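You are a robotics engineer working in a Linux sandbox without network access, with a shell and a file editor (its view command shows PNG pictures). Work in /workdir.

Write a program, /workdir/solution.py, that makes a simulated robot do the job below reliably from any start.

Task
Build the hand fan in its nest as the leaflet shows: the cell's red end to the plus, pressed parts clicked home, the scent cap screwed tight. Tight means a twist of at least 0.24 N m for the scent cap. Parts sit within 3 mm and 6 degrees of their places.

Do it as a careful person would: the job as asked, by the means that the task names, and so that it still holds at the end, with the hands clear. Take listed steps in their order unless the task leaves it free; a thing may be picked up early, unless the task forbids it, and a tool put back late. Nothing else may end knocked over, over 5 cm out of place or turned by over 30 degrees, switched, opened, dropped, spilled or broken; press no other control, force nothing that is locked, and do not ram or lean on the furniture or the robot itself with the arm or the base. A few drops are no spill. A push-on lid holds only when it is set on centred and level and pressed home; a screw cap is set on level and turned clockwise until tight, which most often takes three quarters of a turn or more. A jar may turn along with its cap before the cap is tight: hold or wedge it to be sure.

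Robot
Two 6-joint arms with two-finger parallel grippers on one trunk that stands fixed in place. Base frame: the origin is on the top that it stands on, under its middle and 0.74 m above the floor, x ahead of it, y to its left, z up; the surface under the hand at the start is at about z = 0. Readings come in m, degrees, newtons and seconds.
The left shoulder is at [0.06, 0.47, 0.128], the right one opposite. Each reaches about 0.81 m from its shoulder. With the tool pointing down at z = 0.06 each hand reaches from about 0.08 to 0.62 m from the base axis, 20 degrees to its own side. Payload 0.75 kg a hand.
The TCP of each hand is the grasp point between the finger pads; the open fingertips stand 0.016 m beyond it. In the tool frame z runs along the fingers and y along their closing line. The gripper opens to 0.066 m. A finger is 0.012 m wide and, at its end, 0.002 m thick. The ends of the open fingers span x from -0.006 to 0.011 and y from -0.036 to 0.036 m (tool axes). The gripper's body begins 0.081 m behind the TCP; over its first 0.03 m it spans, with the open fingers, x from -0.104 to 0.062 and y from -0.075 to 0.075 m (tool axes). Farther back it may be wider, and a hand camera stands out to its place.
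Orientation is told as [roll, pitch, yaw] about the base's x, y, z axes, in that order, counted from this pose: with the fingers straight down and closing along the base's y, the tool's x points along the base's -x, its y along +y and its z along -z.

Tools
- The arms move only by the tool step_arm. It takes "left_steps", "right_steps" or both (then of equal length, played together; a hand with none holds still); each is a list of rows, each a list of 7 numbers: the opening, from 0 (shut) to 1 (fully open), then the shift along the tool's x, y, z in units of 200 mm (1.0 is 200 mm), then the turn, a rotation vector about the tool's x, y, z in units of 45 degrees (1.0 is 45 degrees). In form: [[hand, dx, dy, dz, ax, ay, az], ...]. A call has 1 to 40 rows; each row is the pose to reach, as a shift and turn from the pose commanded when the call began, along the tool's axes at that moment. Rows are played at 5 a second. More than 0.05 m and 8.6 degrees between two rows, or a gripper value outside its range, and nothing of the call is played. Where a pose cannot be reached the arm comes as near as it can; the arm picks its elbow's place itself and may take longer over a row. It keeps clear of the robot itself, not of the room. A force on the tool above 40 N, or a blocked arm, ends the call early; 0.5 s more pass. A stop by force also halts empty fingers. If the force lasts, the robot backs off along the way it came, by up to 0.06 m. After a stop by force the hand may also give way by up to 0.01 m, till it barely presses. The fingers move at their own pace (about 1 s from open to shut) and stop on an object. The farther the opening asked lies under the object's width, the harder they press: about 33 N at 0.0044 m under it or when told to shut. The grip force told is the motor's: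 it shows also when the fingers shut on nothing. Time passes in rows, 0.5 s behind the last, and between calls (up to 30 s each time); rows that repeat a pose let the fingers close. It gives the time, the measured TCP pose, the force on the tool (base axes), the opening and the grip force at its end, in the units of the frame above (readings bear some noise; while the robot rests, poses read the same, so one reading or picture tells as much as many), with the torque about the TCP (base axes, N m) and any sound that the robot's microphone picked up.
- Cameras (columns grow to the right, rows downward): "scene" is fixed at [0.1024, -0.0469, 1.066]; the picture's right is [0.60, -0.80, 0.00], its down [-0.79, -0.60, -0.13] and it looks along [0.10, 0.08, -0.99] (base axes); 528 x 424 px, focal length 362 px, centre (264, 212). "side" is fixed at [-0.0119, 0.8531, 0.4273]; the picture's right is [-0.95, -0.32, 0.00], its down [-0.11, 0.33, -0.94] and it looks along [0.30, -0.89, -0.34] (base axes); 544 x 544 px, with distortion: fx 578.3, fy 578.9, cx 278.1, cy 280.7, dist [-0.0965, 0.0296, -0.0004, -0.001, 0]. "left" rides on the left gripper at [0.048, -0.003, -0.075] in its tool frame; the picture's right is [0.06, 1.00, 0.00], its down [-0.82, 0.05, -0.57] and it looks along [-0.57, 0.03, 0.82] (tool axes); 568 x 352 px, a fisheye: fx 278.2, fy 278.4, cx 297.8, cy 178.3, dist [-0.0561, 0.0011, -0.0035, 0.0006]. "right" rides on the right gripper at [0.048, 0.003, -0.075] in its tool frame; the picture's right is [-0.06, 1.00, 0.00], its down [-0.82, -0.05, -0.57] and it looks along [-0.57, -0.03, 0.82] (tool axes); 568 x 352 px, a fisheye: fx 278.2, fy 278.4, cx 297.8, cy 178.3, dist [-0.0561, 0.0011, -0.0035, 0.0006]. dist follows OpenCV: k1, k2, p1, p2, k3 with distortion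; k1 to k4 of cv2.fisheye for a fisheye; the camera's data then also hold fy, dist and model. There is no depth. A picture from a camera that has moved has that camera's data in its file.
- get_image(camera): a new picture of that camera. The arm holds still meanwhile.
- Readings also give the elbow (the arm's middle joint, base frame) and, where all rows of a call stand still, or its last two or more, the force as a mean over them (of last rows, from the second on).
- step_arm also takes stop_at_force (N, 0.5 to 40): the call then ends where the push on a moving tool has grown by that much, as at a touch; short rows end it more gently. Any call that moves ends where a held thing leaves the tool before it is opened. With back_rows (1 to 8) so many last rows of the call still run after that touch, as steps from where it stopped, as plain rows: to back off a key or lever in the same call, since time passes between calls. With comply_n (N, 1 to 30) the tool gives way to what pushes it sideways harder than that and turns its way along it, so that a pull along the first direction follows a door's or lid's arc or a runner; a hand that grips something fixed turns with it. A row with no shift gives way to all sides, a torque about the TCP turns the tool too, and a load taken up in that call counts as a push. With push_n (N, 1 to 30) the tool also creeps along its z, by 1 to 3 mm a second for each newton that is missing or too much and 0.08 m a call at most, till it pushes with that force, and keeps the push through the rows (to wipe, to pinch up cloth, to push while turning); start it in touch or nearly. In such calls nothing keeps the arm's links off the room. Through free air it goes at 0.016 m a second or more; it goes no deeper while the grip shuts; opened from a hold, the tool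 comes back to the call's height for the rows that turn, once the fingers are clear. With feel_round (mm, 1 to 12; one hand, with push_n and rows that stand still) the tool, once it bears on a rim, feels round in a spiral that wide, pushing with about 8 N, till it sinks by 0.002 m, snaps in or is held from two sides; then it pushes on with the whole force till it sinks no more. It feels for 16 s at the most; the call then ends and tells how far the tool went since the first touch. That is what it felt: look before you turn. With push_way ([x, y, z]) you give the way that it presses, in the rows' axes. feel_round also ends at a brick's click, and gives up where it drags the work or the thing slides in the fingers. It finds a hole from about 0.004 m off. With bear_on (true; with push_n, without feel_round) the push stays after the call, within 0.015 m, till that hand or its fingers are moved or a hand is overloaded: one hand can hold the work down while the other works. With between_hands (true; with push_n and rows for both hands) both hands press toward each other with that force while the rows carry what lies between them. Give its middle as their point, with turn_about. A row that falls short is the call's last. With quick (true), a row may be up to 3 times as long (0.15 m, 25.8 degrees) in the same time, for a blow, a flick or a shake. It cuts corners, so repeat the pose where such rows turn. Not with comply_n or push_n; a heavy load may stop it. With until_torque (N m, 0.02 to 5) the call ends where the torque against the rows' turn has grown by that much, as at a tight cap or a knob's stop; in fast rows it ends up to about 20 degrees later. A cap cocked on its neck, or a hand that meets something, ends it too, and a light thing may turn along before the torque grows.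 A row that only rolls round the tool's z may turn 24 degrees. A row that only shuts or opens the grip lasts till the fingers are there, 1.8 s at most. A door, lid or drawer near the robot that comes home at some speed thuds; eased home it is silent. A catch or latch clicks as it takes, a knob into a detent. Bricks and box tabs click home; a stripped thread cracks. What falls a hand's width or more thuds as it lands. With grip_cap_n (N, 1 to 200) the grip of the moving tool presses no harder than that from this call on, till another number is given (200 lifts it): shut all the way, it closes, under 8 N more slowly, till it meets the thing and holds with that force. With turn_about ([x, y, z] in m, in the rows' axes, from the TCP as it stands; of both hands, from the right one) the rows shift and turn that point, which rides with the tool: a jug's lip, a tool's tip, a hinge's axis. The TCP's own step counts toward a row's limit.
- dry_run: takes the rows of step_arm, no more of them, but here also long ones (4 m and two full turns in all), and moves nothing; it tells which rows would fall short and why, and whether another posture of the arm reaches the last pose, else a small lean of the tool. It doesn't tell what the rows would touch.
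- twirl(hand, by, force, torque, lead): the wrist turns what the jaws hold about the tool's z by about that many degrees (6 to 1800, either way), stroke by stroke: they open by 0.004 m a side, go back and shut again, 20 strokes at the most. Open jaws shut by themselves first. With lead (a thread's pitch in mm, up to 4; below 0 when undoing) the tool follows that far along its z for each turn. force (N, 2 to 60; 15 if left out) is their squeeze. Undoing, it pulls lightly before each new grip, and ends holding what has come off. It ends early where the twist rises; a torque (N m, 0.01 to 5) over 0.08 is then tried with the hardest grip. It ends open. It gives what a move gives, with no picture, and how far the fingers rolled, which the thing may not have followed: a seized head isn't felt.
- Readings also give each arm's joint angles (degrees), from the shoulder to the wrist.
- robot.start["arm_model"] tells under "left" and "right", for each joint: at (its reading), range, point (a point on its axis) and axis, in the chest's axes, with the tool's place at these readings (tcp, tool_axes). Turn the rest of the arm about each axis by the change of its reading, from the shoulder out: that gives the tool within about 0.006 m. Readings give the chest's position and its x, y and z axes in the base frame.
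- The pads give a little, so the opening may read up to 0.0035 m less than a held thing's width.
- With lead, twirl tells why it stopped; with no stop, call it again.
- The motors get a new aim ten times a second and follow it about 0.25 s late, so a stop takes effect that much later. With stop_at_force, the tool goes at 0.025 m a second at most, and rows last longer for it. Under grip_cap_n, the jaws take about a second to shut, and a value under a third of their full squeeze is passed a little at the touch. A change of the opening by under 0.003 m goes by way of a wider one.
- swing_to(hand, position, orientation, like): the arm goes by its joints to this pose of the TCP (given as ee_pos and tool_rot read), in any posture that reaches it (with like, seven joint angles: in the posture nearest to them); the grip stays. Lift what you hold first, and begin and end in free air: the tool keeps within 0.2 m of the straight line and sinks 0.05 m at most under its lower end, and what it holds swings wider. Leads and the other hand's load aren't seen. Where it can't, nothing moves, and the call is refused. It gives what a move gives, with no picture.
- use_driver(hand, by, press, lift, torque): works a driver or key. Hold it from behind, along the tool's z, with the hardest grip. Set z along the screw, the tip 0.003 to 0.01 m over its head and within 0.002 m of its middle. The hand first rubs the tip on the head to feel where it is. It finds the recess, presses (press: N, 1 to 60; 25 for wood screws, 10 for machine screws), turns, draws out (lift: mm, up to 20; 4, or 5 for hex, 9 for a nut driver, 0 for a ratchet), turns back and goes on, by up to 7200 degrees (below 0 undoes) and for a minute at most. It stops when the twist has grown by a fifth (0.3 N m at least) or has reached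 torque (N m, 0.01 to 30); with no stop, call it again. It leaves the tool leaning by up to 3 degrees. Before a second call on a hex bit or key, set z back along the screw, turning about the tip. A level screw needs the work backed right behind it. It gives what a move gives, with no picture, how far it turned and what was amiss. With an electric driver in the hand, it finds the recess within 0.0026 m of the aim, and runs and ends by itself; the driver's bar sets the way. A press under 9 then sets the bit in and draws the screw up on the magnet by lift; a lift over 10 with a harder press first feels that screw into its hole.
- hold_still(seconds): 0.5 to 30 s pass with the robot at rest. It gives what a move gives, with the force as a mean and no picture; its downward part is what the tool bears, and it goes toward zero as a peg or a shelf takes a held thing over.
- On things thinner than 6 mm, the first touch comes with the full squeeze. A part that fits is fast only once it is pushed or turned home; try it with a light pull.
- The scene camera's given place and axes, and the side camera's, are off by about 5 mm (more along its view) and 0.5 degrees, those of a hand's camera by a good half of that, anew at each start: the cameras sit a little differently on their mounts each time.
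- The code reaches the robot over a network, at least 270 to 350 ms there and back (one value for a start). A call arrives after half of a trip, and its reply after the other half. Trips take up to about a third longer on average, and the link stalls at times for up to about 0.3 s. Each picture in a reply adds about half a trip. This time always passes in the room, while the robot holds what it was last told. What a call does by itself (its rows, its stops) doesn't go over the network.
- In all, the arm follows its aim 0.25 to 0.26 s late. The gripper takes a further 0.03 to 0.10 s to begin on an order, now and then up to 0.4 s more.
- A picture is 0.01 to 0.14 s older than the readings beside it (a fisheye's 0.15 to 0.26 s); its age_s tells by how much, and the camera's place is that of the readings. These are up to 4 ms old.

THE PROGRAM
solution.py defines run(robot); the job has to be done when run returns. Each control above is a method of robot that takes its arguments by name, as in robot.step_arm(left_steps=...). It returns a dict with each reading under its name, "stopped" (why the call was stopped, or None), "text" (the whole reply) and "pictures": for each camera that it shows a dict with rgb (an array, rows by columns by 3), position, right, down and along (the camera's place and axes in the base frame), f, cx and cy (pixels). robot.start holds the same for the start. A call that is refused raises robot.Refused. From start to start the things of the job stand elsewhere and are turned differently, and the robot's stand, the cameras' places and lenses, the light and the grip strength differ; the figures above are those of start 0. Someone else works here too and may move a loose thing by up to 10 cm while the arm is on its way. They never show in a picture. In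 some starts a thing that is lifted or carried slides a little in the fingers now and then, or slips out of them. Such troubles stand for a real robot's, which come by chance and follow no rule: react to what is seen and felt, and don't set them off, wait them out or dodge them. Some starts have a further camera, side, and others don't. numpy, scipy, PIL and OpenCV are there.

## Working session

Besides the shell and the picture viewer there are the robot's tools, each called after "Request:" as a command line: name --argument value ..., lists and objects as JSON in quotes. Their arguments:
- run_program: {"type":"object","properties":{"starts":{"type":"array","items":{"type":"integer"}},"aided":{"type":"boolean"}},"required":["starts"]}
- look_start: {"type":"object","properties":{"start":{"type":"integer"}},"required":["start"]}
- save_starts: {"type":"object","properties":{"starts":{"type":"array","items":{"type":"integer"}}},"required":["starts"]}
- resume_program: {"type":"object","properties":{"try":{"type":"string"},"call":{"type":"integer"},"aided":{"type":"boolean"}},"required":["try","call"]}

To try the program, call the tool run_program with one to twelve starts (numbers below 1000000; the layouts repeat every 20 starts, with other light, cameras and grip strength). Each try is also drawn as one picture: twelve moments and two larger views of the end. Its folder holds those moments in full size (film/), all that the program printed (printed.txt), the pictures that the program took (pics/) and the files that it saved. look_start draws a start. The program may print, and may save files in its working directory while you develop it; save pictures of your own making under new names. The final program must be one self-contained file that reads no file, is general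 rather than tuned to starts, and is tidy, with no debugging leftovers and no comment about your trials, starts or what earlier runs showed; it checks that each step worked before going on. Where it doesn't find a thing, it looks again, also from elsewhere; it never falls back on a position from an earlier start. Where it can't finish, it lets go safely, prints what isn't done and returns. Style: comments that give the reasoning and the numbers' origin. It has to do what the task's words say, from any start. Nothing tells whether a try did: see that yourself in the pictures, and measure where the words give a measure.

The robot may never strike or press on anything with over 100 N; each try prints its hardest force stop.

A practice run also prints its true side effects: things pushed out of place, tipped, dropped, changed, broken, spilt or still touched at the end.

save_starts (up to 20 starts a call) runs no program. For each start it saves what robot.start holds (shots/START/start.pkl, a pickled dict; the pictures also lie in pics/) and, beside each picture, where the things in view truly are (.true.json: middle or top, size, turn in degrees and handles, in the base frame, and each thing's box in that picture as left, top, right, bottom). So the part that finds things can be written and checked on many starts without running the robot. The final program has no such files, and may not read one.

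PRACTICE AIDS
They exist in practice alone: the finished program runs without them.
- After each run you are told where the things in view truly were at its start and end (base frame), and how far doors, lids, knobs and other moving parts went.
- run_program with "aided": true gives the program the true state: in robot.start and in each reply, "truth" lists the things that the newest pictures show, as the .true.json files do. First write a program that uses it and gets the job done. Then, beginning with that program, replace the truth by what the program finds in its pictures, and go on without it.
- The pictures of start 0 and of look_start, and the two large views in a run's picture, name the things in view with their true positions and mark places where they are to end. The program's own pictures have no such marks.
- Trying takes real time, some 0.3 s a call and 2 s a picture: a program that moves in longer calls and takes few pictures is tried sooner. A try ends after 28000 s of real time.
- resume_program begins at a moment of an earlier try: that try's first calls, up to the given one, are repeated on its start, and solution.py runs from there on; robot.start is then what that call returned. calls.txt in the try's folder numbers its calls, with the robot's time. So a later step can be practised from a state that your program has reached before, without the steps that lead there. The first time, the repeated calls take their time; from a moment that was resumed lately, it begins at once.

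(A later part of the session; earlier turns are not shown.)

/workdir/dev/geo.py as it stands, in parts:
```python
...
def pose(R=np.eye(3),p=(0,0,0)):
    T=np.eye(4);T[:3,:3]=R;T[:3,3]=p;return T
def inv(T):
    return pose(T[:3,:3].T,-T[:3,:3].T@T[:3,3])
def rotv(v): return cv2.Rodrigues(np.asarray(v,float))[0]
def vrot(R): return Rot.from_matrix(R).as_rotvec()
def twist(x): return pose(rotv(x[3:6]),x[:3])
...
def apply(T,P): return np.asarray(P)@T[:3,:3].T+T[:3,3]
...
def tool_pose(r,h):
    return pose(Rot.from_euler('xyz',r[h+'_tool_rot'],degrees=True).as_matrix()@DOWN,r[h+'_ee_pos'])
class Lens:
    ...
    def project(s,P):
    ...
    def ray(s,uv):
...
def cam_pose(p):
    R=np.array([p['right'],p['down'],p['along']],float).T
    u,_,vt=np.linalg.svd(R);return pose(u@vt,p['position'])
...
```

View /workdir/tmp/a.png

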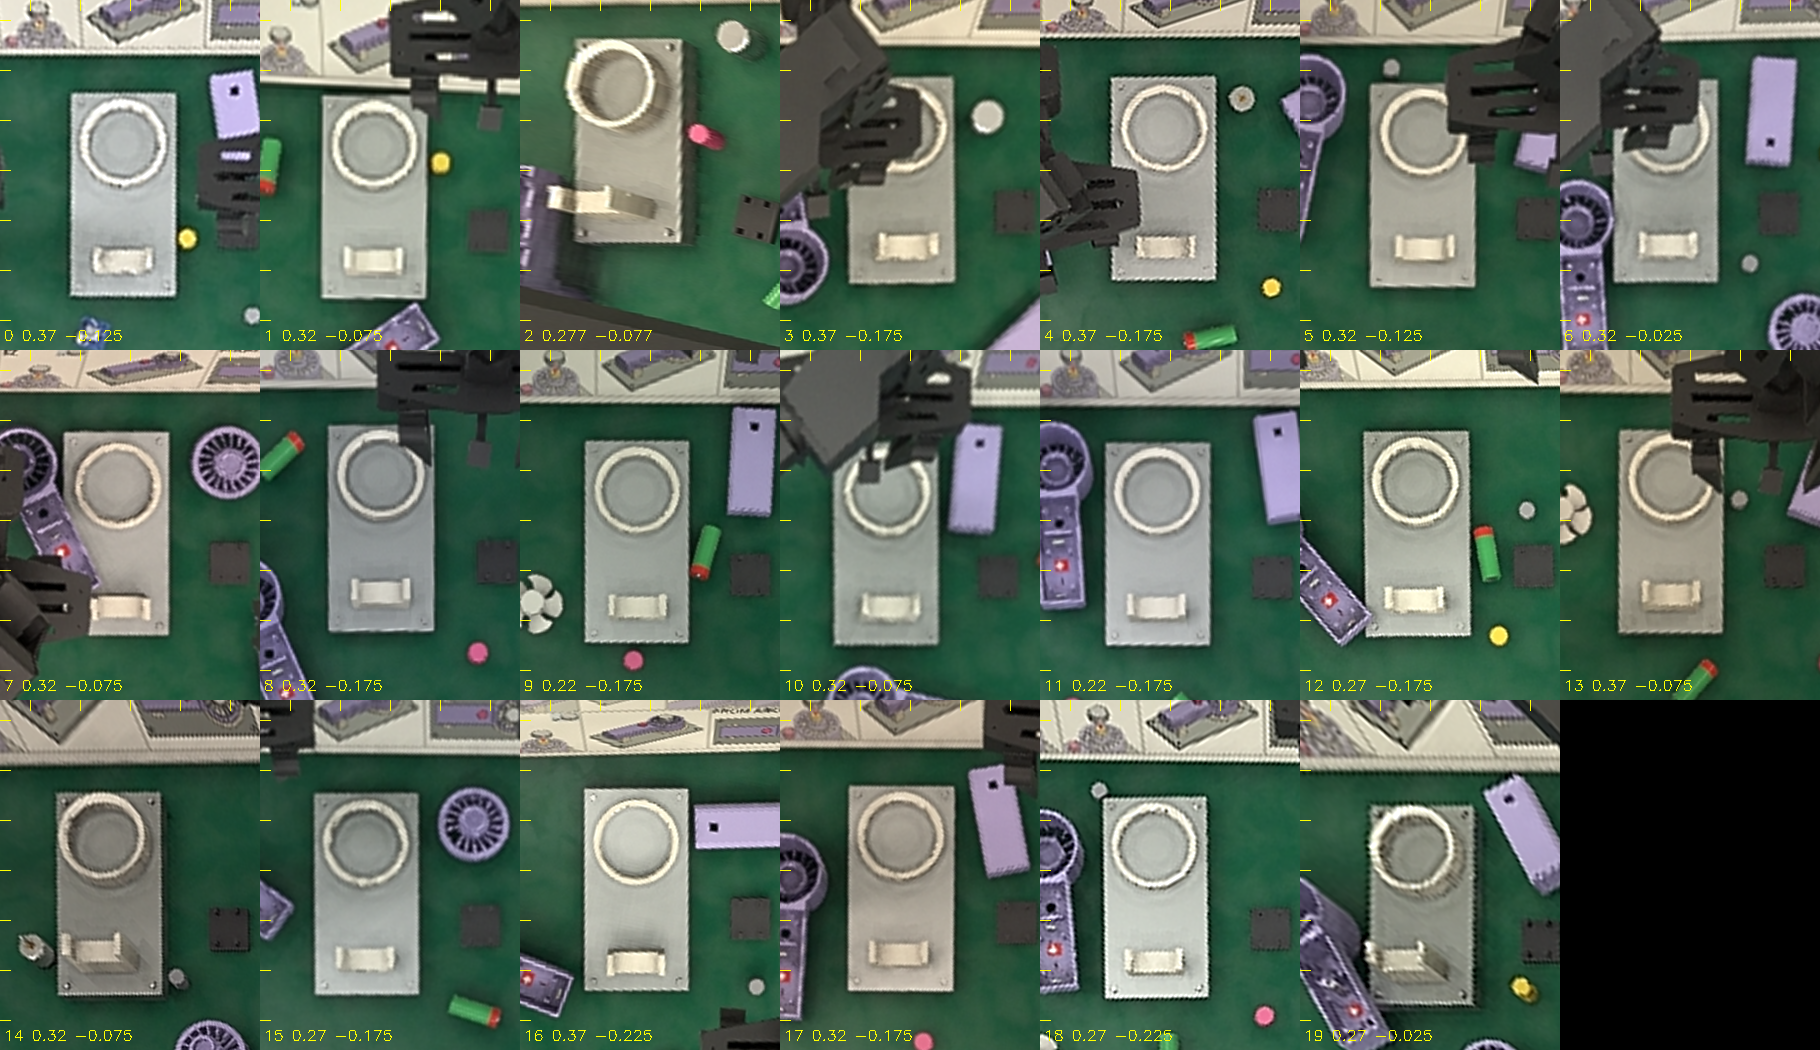

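```bash
cd /workdir; cat > solution.py <<'E'
import numpy as np, pickle
from scipy.spatial.transform import Rotation as Ro
def run(robot):
    log=[]
    T={t['name']:t for t in robot.start['truth']}
    def sw(h,p,o):
        try:
            r=robot.swing_to(hand=h,position=[float(x) for x in p],orientation=list(o)); return r
        except robot.Refused as e: print('refused',p,o,e); return None
    def shot(h,p,o,name):
        r=sw(h,p,o) if p is not None else 1
        if r is None: return
        r=robot.hold_still(seconds=1)
        q=robot.get_image(camera=h)
        log.append(dict(name=name,hand=h,cmd=(p,o),read={k:v for k,v in r.items() if k not in('pictures','truth')},pic=q['pictures'][h]))
    sw('right',[0.2,-0.2,0.25],[0,0,0])
    sw('left',[0.2,0.1,0.16],[0,0,0])
    sw('right',[0.2,-0.03,0.18],[0,-55,90])
    shot('right',[0.2,0.02,0.18],[0,-55,90],'fing')
    for yaw in (-45,-90,-135,45,90):
        sw('left',[0.2,0.1,0.16],[0,0,yaw])
        shot('right',None,None,'fing')
    sw('right',[0.2,-0.2,0.25],[0,0,0])
    sw('left',[0.2,0.2,0.2],[0,0,0])
    for w in (1,0.75,0.5,0.3,0.15,0):
        robot.step_arm(left_steps=[[w,0,0,0,0,0,0]]*3,right_steps=[[w,0,0,0,0,0,0]]*3)
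        shot('left',None,None,'open');shot('right',None,None,'open')
    robot.step_arm(left_steps=[[1,0,0,0,0,0,0]]*3,right_steps=[[1,0,0,0,0,0,0]]*3)
    c=np.array([0.25,-0.06,0])
    rng=np.random.default_rng(0)
    for h,s in (('right',-1),('left',1)):
        for i in range(20):
            yaw=-s*rng.uniform(-30,130);pit=rng.uniform(-25,10)
            R=Ro.from_euler('ZY',[yaw,pit],degrees=True)
            p=c+[rng.uniform(-.04,.04),rng.uniform(-.02,.02),0]+R.apply([rng.uniform(-0.03,0.03),0,rng.uniform(0.08,0.2)])
            shot(h,p,[0,pit,yaw],'nest')
        sw(h,[0.2,s*0.3,0.25],[0,0,0])
    pickle.dump(log,open('log.pkl','wb'))
E
```

```text
(no output)
```

Request:
run_program --starts '[9]' --aided true

```text
start 9: the program ran to its end; ended at 227 s after 164 calls; force stops 0; side effects: none; picture: runs/005_start9/film.png
truly, at the start (base frame, m): front shell middle [0.147, 0.288, 0.017], turned -159.0 degrees; power key middle [0.172, 0.159, 0.006], turned 163.0 degrees; speed board middle [0.425, 0.206, 0.014], turned 32.0 degrees; scent pad middle [0.128, -0.226, 0.005], turned 64.0 degrees; motor middle [0.331, 0.216, 0.014], turned -30.0 degrees; five-blade impeller middle [0.189, 0.045, 0.008], turned -148.0 degrees; short cell middle [0.24, -0.129, 0.009], turned 74.0 degrees; handle cover middle [0.33, -0.175, 0.01], turned -93.0 degrees; speed wheel middle [0.132, -0.057, 0.006], turned 111.0 degrees; back grille middle [0.312, -0.291, 0.015], turned 87.0 degrees; scent cap middle [0.169, -0.358, 0.007], turned -110.0 degrees; hand fan leaflet middle [0.489, -0.06, 0.133], turned -90.0 degrees; short cell rest middle [0.22, -0.175, 0.004], turned 0.0 degrees; three-blade propeller middle [0.284, -0.469, 0.01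], turned -70.0 degrees
truly, at the end (base frame, m): front shell middle [0.147, 0.288, 0.017], turned -159.0 degrees; power key middle [0.172, 0.159, 0.006], turned 163.0 degrees; speed board middle [0.425, 0.206, 0.014], turned 32.0 degrees; scent pad middle [0.128, -0.226, 0.005], turned 64.0 degrees; motor middle [0.331, 0.216, 0.014], turned -30.0 degrees; five-blade impeller middle [0.189, 0.045, 0.008], turned -148.0 degrees; short cell middle [0.24, -0.129, 0.009], turned 74.0 degrees; handle cover middle [0.33, -0.175, 0.01], turned -93.0 degrees; speed wheel middle [0.132, -0.057, 0.006], turned 111.0 degrees; back grille middle [0.312, -0.291, 0.015], turned 87.0 degrees; scent cap middle [0.169, -0.358, 0.007], turned -110.0 degrees; short cell rest middle [0.22, -0.175, 0.004], turned 0.0 degrees; three-blade propeller middle [0.284, -0.469, 0.01], turned -70.0 degrees; speed knob middle [0.18, -0.5, 0.007], turned -90.0 degrees; battery lid middle [0.175, -0.585, 0.009], turned -88.0 degrees; hand fan leaflet middle [0.489, -0.06, 0.133], turned -90.0 degrees
refused [ 0.22685047 -0.05649264  0.17890057] [0, 6.848563658180392, -35.04165387970026] it found no way there; nothing moved
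refused [ 0.17402487 -0.07675524  0.15772019] [0, -12.223384478460527, 28.407270270833287] it found no way there; nothing moved
refused [ 0.28247775 -0.07930911  0.18342742] [0, 9.176181267761557, -48.215927493354286] it found no way there; nothing moved
refused [ 0.2507587  -0.07499641  0.16795638] [0, 3.4317389338938895, -110.81569940865114] it found no way there; nothing moved
refused [ 0.25396885 -0.05624724  0.14429009] [0, 6.858951817561916, -33.28916369678016] it found no way there; nothing moved
refused [ 0.28163435 -0.06684451  0.16889519] [0, -3.9216288267131, -62.43006280285748] it found no way there; nothing moved
```

```bash
cd /workdir; cat > tmp/v.py <<'E'
import pickle,cv2,numpy as np,sys
log=pickle.load(open('runs/005_start9/log.pkl','rb'))
g=lambda im:(255*(im/255.)**0.55).astype(np.uint8)
ims=[cv2.resize(g(l['pic']['rgb'][::-1,::-1,::-1])[0:280,130:410],None,fx=2,fy=2,interpolation=cv2.INTER_CUBIC) for l in log[:6]]
cv2.imwrite('tmp/a.png',np.vstack([np.hstack(ims[i:i+3]) for i in range(0,len(ims),3)]))
ims=[g(l['pic']['rgb'][:,:,::-1]) for l in log[6:18:2]]
print([l['read']['left_width'] for l in log[6:18:2]],[l['read']['right_width'] for l in log[6:18:2]])
cv2.imwrite('tmp/b.png',np.vstack([np.hstack(ims[i:i+3]) for i in range(0,len(ims),3)]))
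E
python3 tmp/v.py
```

```text
[0.0661, 0.05, 0.0331, 0.0202, 0.0103, 0.0001] [0.0662, 0.0503, 0.0328, 0.02, 0.0103, 0.0002]
```

View /workdir/tmp/a.png

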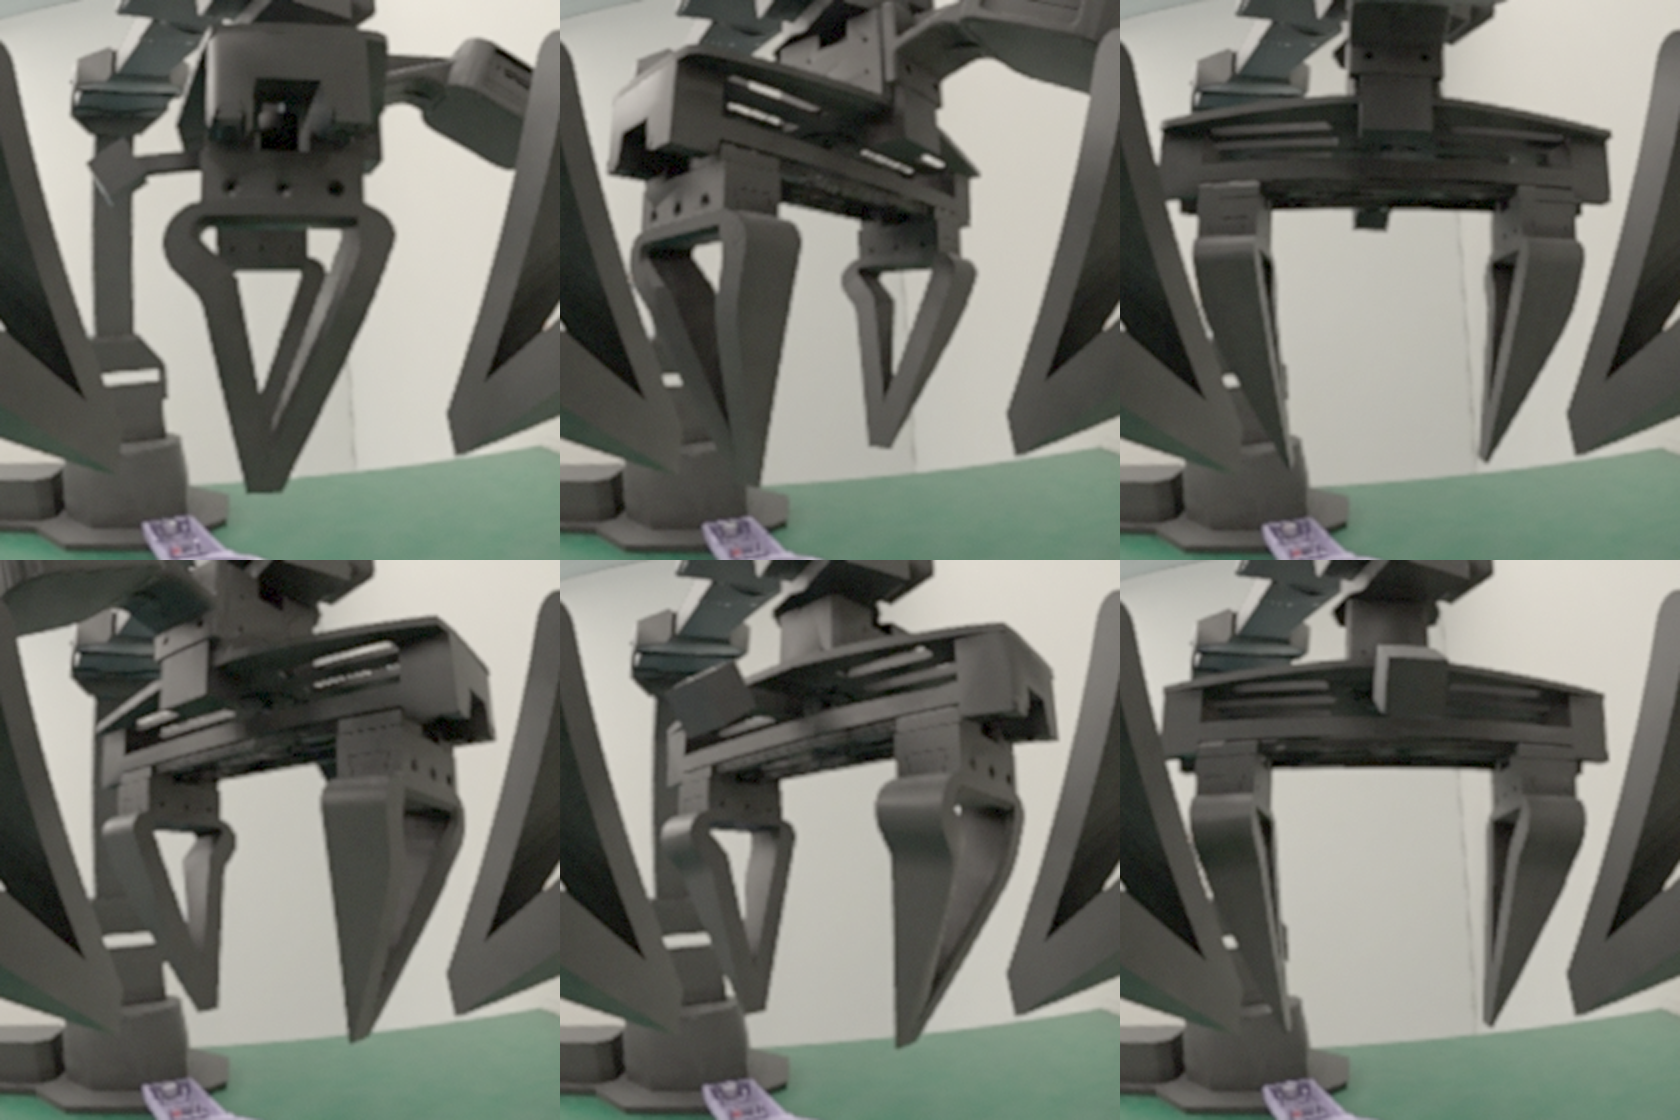

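View /workdir/tmp/b.png

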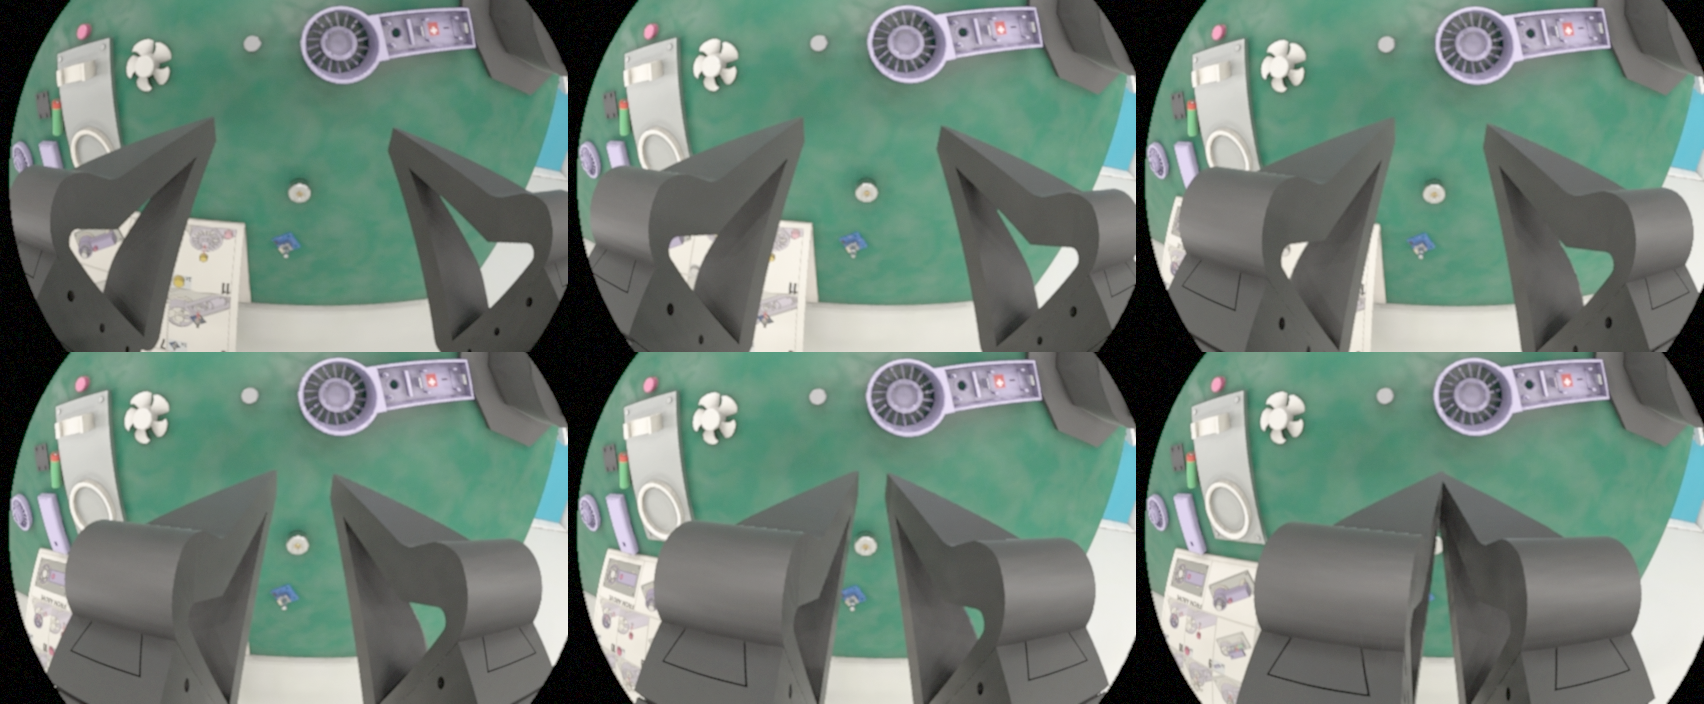

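```bash
cd /workdir; cat > tmp/v.py <<'E'
import sys;sys.path.insert(0,'dev')
from geo import *
for i in range(20):
    s=pickle.load(open(f'shots/{i}/start.pkl','rb'))
    o=''
    for h in ('left','right'):
        X=inv(tool_pose(s,h))@cam_pose(s['pictures'][h]);o+=f" {(X[:3,3]*1000).round(1)} {np.degrees(vrot(X[:3,:3])).round(1)}"
    if i<8: print(i,o)
log=pickle.load(open('runs/005_start9/log.pkl','rb'))
g=lambda im:(255*(im/255.)**0.55).astype(np.uint8)
def grid(im,x0,y0,x1,y1,s):
    o=cv2.resize(g(im[y0:y1,x0:x1,::-1]),None,fx=s,fy=s,interpolation=cv2.INTER_CUBIC)
    for x in range((x0//20+1)*20,x1,20):
        for y in range((y0//20+1)*20,y1,20): cv2.circle(o,(int((x-x0+.5)*s),int((y-y0+.5)*s)),1,(0,0,255),-1)
        cv2.putText(o,str(x),(int((x-x0)*s)-10,12),0,0.4,(0,255,255),1)
    for y in range((y0//20+1)*20,y1,20): cv2.putText(o,str(y),(0,int((y-y0)*s)+5),0,0.4,(0,255,255),1)
    return o
cv2.imwrite('tmp/a.png',np.vstack([grid(log[k]['pic']['rgb'],0,100,568,352,3) for k in (6,12)]))
E
python3 tmp/v.py
```

```text
0  [ 46.7  -2.9 -76. ] [-28.2 -26.4  83.6] [ 47.3   3.2 -75.2] [-26.9 -28.5  90.2]
1  [ 46.4  -3.  -76.2] [-28.1 -26.5  83.7] [ 47.4   3.3 -75.2] [-26.8 -28.6  90.2]
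2  [ 48.2  -3.6 -76.1] [-28.  -26.3  83.5] [ 47.6   2.6 -75.1] [-26.8 -28.5  90.1]
3  [ 48.2  -4.  -76.1] [-28.  -26.4  83.7] [ 47.7   2.4 -75.1] [-26.8 -28.6  90.3]
4  [ 48.1  -3.6 -76.4] [-28.  -26.5  83.6] [ 47.6   2.5 -74.8] [-26.8 -28.5  90.2]
5  [ 48.6  -3.2 -76.1] [-28.  -26.4  83.7] [ 47.5   2.7 -75.1] [-26.8 -28.5  90.2]
6  [ 48.5  -2.8 -75.8] [-28.1 -26.3  83.7] [ 48.    3.  -75.4] [-26.9 -28.4  90.2]
7  [ 46.9  -3.6 -76. ] [-28.  -26.3  83.6] [ 47.    3.2 -75.2] [-26.8 -28.5  90.2]
```

View /workdir/tmp/a.png

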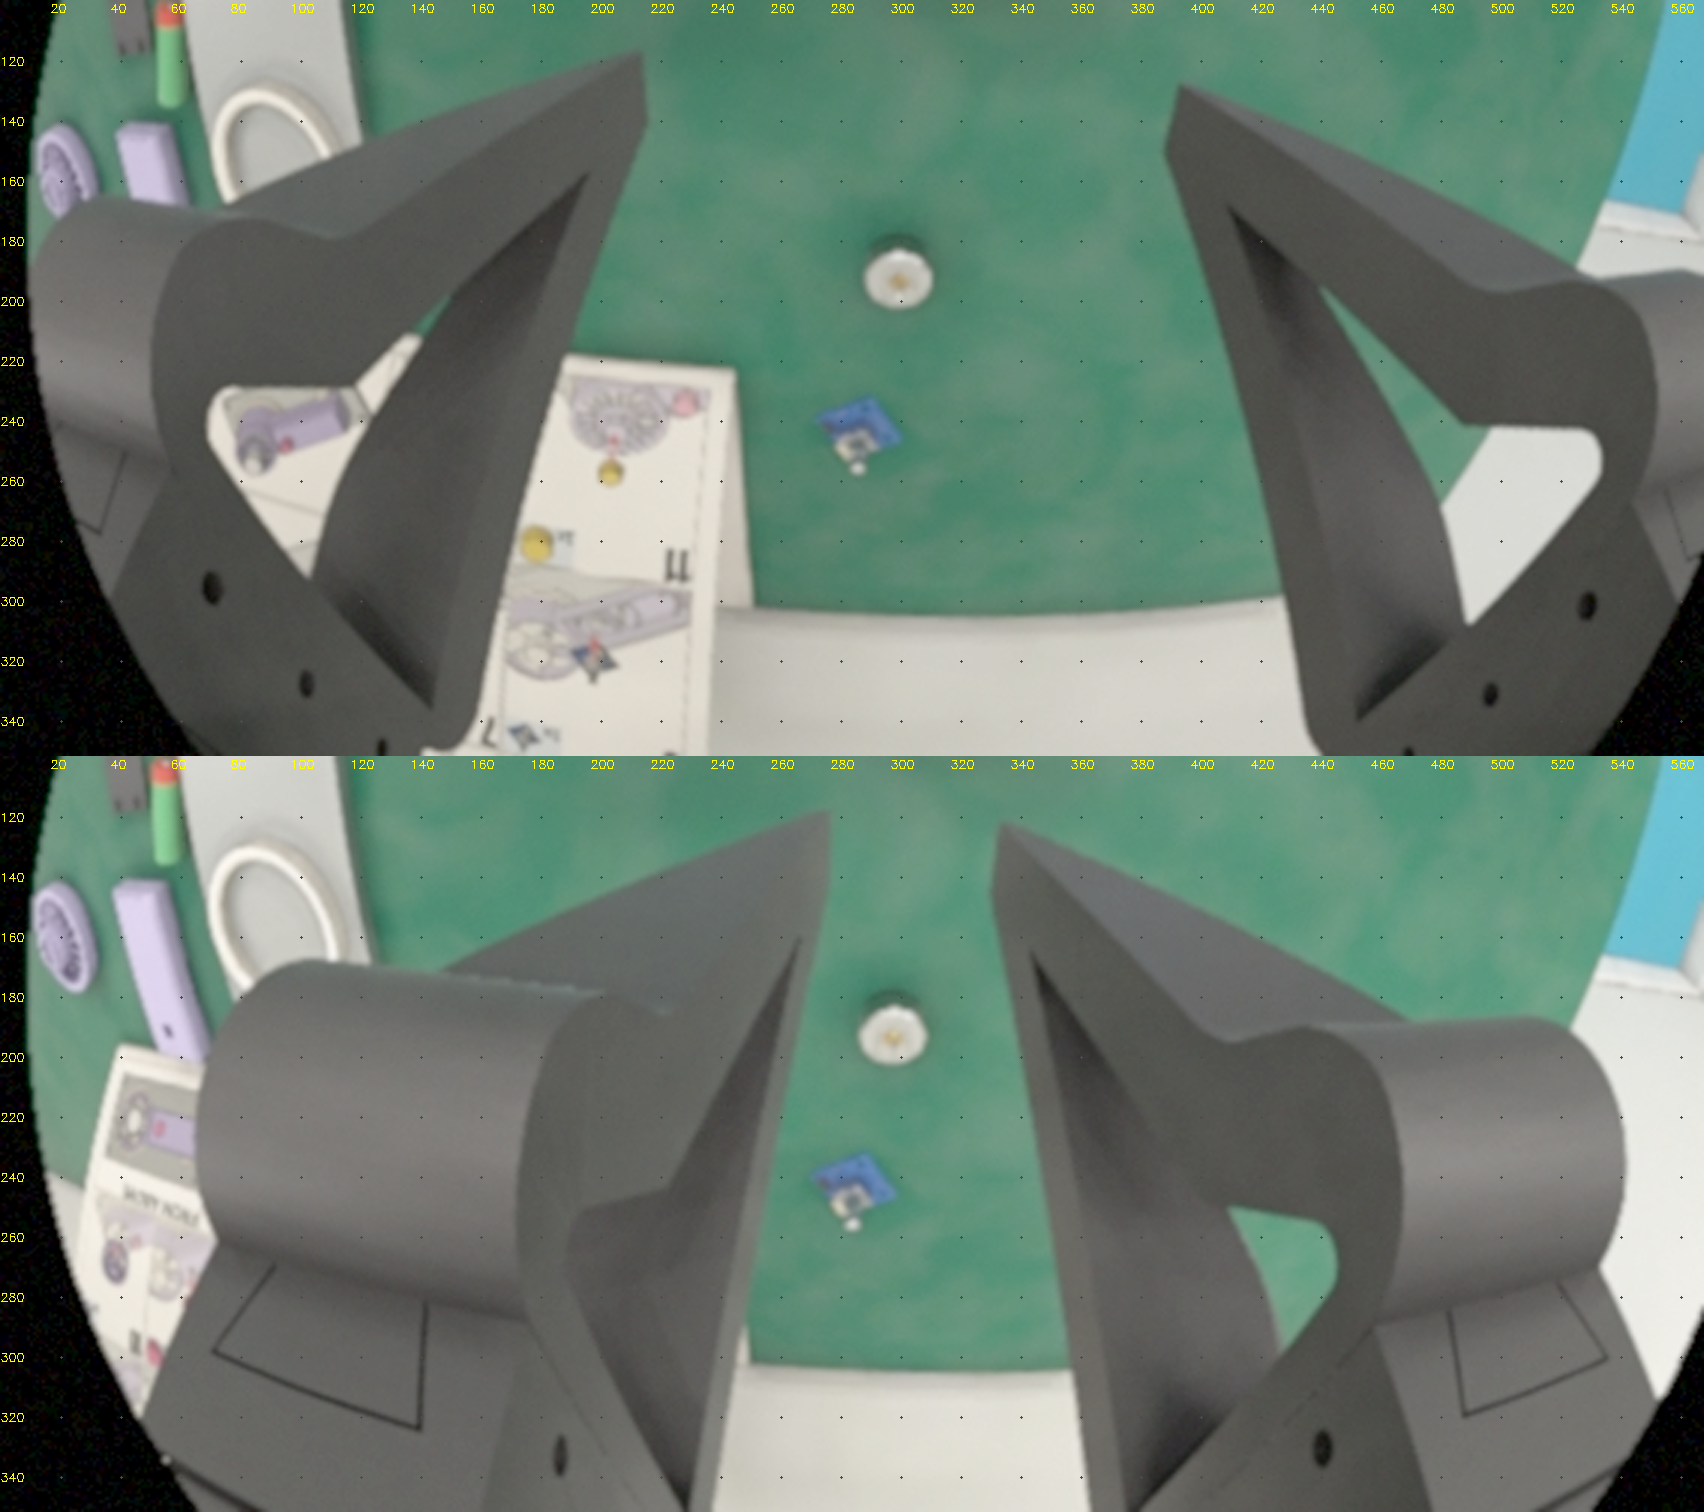

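```bash
cd /workdir; cat > dev/edge.py <<'E'
from geo import *
from scipy.optimize import least_squares
def prep(rgb): return cv2.GaussianBlur(np.asarray(rgb,np.float32),(0,0),0.6)
def measure(img,uv,nrm,tan,reach,minsl=2.5):
    """strongest colour edge near uv along nrm; returns offset, strength"""
    s=np.arange(-reach-1,reach+1.01,0.5)
    prof=0
    for k in (-1.2,0,1.2):
        p=(uv[:,None]+nrm[:,None]*s[None,:,None]+k*tan[:,None]).astype(np.float32)
        prof=prof+cv2.remap(img,p[...,0],p[...,1],cv2.INTER_LINEAR,borderMode=cv2.BORDER_REPLICATE)/3
    g=np.linalg.norm(prof[:,2:]-prof[:,:-2],axis=2)/np.sqrt(3);s=s[1:-1]
    peak=(g[:,1:-1]>=g[:,2:])&(g[:,1:-1]>g[:,:-2])
    sc=np.where(peak,np.sqrt(g[:,1:-1])*np.exp(-0.5*(s[1:-1]/(0.7*reach))**2),0)
    j=sc.argmax(1)+1;i=np.arange(len(uv))
    a,b,c=g[i,j-1],g[i,j],g[i,j+1]
    off=s[j]+0.25*(a-c)/np.minimum(a-2*b+c,-1e-6)
    ok=(sc.max(1)>0)&(b>minsl)
    return np.where(ok,off,0),np.where(ok,b,0)
def line(a,b,n,t0=0.04,t1=0.96):
    a=np.array(a,float);b=np.array(b,float);t=np.linspace(t0,t1,n)[:,None]
    return a+(b-a)*t,np.tile((b-a)/np.linalg.norm(b-a),(n,1))
def circle(c,r,n,a0=0,a1=2*np.pi):
    a=np.linspace(a0,a1,n,endpoint=False)+(a1-a0)/n/2
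    u=np.stack([np.cos(a),np.sin(a),0*a],1)
    return np.array(c)+r*u,np.stack([-u[:,1],u[:,0],0*a],1)
def cat(L): return np.vstack([l[0] for l in L]),np.vstack([l[1] for l in L])
def proj_edges(lens,P,D):
    uv=lens.project(P);t=lens.project(P+1e-4*D)-uv;t/=np.linalg.norm(t,axis=1,keepdims=True)+1e-12
    return uv,t,np.stack([-t[:,1],t[:,0]],1)
def inview(lens,uv,shape):
    return (uv[:,0]>3)&(uv[:,1]>3)&(uv[:,0]<shape[1]-4)&(uv[:,1]<shape[0]-4)&(np.hypot(uv[:,0]-284,uv[:,1]-176)<262)
def draw(rgb,pts,box=None,s=3,gam=0.7):
    x0,y0,x1,y1=box or (0,0,rgb.shape[1],rgb.shape[0])
    o=cv2.resize((255*(rgb[y0:y1,x0:x1,::-1]/255.)**gam).astype(np.uint8),None,fx=s,fy=s,interpolation=cv2.INTER_CUBIC)
    for uv,col in pts:
        for u,v in uv: cv2.circle(o,(int(round(((u-x0+.5)*s-.5)*8)),int(round(((v-y0+.5)*s-.5)*8))),8,col,-1,cv2.LINE_AA,3)
    return o
E
cat > tmp/fing.py <<'E'
import sys;sys.path.insert(0,'dev')
from edge import *
log=pickle.load(open('runs/005_start9/log.pkl','rb'))
V=[]
def mount(h):
    s=1 if h=='left' else -1
    return pose(rotv(np.radians([-28.1,-26.4,83.65] if s>0 else [-26.8,-28.5,90.2])),[0.0476,-0.003*s,-0.0755])
for l in log[6:16]: V.append((l['pic'],l['read'][l['hand']+'_width'],l['hand'],0 if l['hand']=='left' else 1))
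k=2
for i in range(20):
    s=pickle.load(open(f'shots/{i}/start.pkl','rb'))
    for h in ('left','right'):
        if i!=9: V.append((s['pictures'][h],s[h+'_width'],h,k));k+=1
L=Lens(V[0][0])
# hand-triangulated first guess
def tri(a,b,wa,wb,sg):
    M=mount('left');d1=M[:3,:3]@L.ray(a);d2=M[:3,:3]@L.ray(b);o1=M[:3,3]-[0,sg*wa/2,0];o2=M[:3,3]-[0,sg*wb/2,0]
    t=np.linalg.lstsq(np.stack([d1,-d2],1),o2-o1,rcond=None)[0];return ((o1+d1*t[0])*1000).round(1)
for n,a,b,c,d in (('A',(213,117),(276,118),(393,128),(333,122)),('B',(215.5,139),(276,141),(388,150),(330,144)),('C',(196,157),(267,160),(409,167),(343,165)),('notch',(111,179),(222,185),(497,197),(410,195))):
    print(n,tri(a,b,.0661,.0202,-1),tri(c,d,.0661,.0202,1))
def edges(x,w):
    A=x[0:3];B=x[3:6];D=np.r_[x[6:8],-0.04];A2=np.r_[x[8:10],0.010];E=np.r_[x[10:12],-0.015]
    P,T=cat([line(A,B,8,.2,.8),line(B,D,30,0.04,0.95),line(A2,E,16,-0.15,0.9)])
    m=np.array([1,-1,1]);P=P+[0,w/2,0]
    return np.vstack([P,P*m]),np.vstack([T,T*m])
x=np.array([.0095,0,.016,.001,0,.016,-0.02,0.001,0.011,0.004,0.015,0.014])
X=np.zeros((k,6))
imgs=[prep(v[0]['rgb']) for v in V]
def pr(x,X,v):
    P,T=edges(x,v[1]);C=inv(twist(X[v[3]]*[1,1,1,0,0,0])@mount(v[2])@twist(X[v[3]]*[0,0,0,1,1,1]));return proj_edges(L,apply(C,P),T@C[:3,:3].T)
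for it,reach in enumerate((16,16,12,8,5,3,3,2,2)):
    M=[]
    for v,im in zip(V,imgs):
        uv,t,n=pr(x,X,v);off,st=measure(im,uv,n,t,reach,5)
        # dark finger on one side
        M.append((uv+n*off[:,None],n,(st>0)*1.*inview(L,uv,im.shape)))
    def res(z):
        x=z[:12];X=z[12:].reshape(-1,6)
        return np.concatenate([((pr(x,X,v)[0]-m[0])*m[1]).sum(1)*m[2] for v,m in zip(V,M)]+[(X/[.002,.002,.002,.005,.005,.005]).ravel()*0.5])
    from scipy.sparse import lil_matrix
    z=np.r_[x,X.ravel()];n=len(M[0][0]);S=lil_matrix((len(V)*n+6*k,len(z)));S[:len(V)*n,:12]=1
    for i,v in enumerate(V): S[i*n:(i+1)*n,12+6*v[3]:18+6*v[3]]=1
    for j in range(6*k): S[len(V)*n+j,12+j]=1
    r=least_squares(res,z,jac_sparsity=S,loss='soft_l1',f_scale=max(0.3,reach/6),x_scale=1e-3,max_nfev=12)
    x=r.x[:12];X=r.x[12:].reshape(-1,6);print(reach,np.median(np.abs(r.fun)).round(3),(x*1000).round(2))
print((X[:,:3]*1000).round(1)[:8],np.degrees(X[:8,3:]).round(2),X[:,:3].std(0)*1000,X[::2,:3].mean(0)*1000,X[1::2,:3].mean(0)*1000,np.degrees(X[:,3:].std(0)))
cv2.imwrite('tmp/a.png',np.vstack([np.hstack([draw(V[i][0]['rgb'],[(pr(x,X,V[i])[0],(0,0,255))],(100,90,500,352),2) for i in p]) for p in ((0,5),(12,15))]))
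E
time python3 tmp/fing.py
```

```text
A [ 9.5  1.8 14.6] [ 9.2  1.8 14.8]
B [ 0.4  2.  14.8] [-0.1  1.7 14.4]
C [ 3.4  0.4 -3.4] [ 3.1  3.8 -2.4]
notch [ 21.   -3.5 -40.8] [ 20.    8.5 -39.5]
16 0.393 [ 2.507e+01  2.000e-02  1.541e+01 -1.100e+00 -2.300e-01  1.529e+01
 -2.186e+01  4.780e+00  9.230e+00  5.570e+00  1.413e+01  1.605e+01]
16 0.263 [ 79.27   1.66   9.7   -1.46  -0.26  14.09 -21.59   5.29   8.05   4.11
  11.12  21.87]
12 0.17 [ 66.19   1.45  12.22  -1.1   -0.28  17.67 -21.92   5.39   9.91   1.02
  11.91  22.63]
8 0.143 [109.08   2.3    4.66  -0.79  -0.38  18.21 -21.68   5.31   9.97   0.24
  12.72  19.22]
5 0.093 [ 90.14   2.15   2.01   0.37  -0.66  21.48 -21.82   5.42   9.84   2.44
  13.49  18.05]
3 0.076 [ 87.39   2.39   3.12   0.27  -0.64  21.15 -21.87   5.44   9.28   4.01
  14.21  15.18]
3 0.071 [ 87.18   2.28   0.17   0.68  -0.76  22.18 -21.84   5.42   9.17   4.22
  14.01  15.55]
2 0.062 [ 87.06   2.09  -0.75   0.62  -0.74  22.15 -21.85   5.43   9.18   4.3
  14.11  15.28]
2 0.061 [ 8.728e+01  2.310e+00  1.000e-02  5.300e-01 -7.100e-01  2.198e+01
 -2.184e+01  5.420e+00  9.180e+00  4.260e+00  1.411e+01  1.528e+01]
[[-1.4 -2.5  0.5]
 [ 0.3  1.6 -6.5]
 [-0.6 -5.6 -5.4]
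 [-3.7  1.6  2.6]
 [-0.5  1.  -1.1]
 [ 0.4 -3.5 -0.8]
 [ 1.2 -1.4  0.1]
 [ 0.5  0.1 -0.6]] [[ 0.09  0.37  0.02]
 [ 0.15 -0.09 -0.37]
 [ 0.14 -0.01 -0.08]
 [-0.12 -0.21  0.15]
 [-0.04  0.11 -0.24]
 [ 0.07 -0.08  0.07]
 [ 0.07  0.25 -0.09]
 [ 0.28 -0.07  0.32]] [4.58914568 4.74294485 3.84504473] [-0.12801236 -0.16731426 -0.0260157 ] [ 1.52275559 -0.68493972  0.50795944] [3.42910409 2.69766295 0.80840611]
real	1m17.858s
user	1m14.893s
sys	0m0.669s
```

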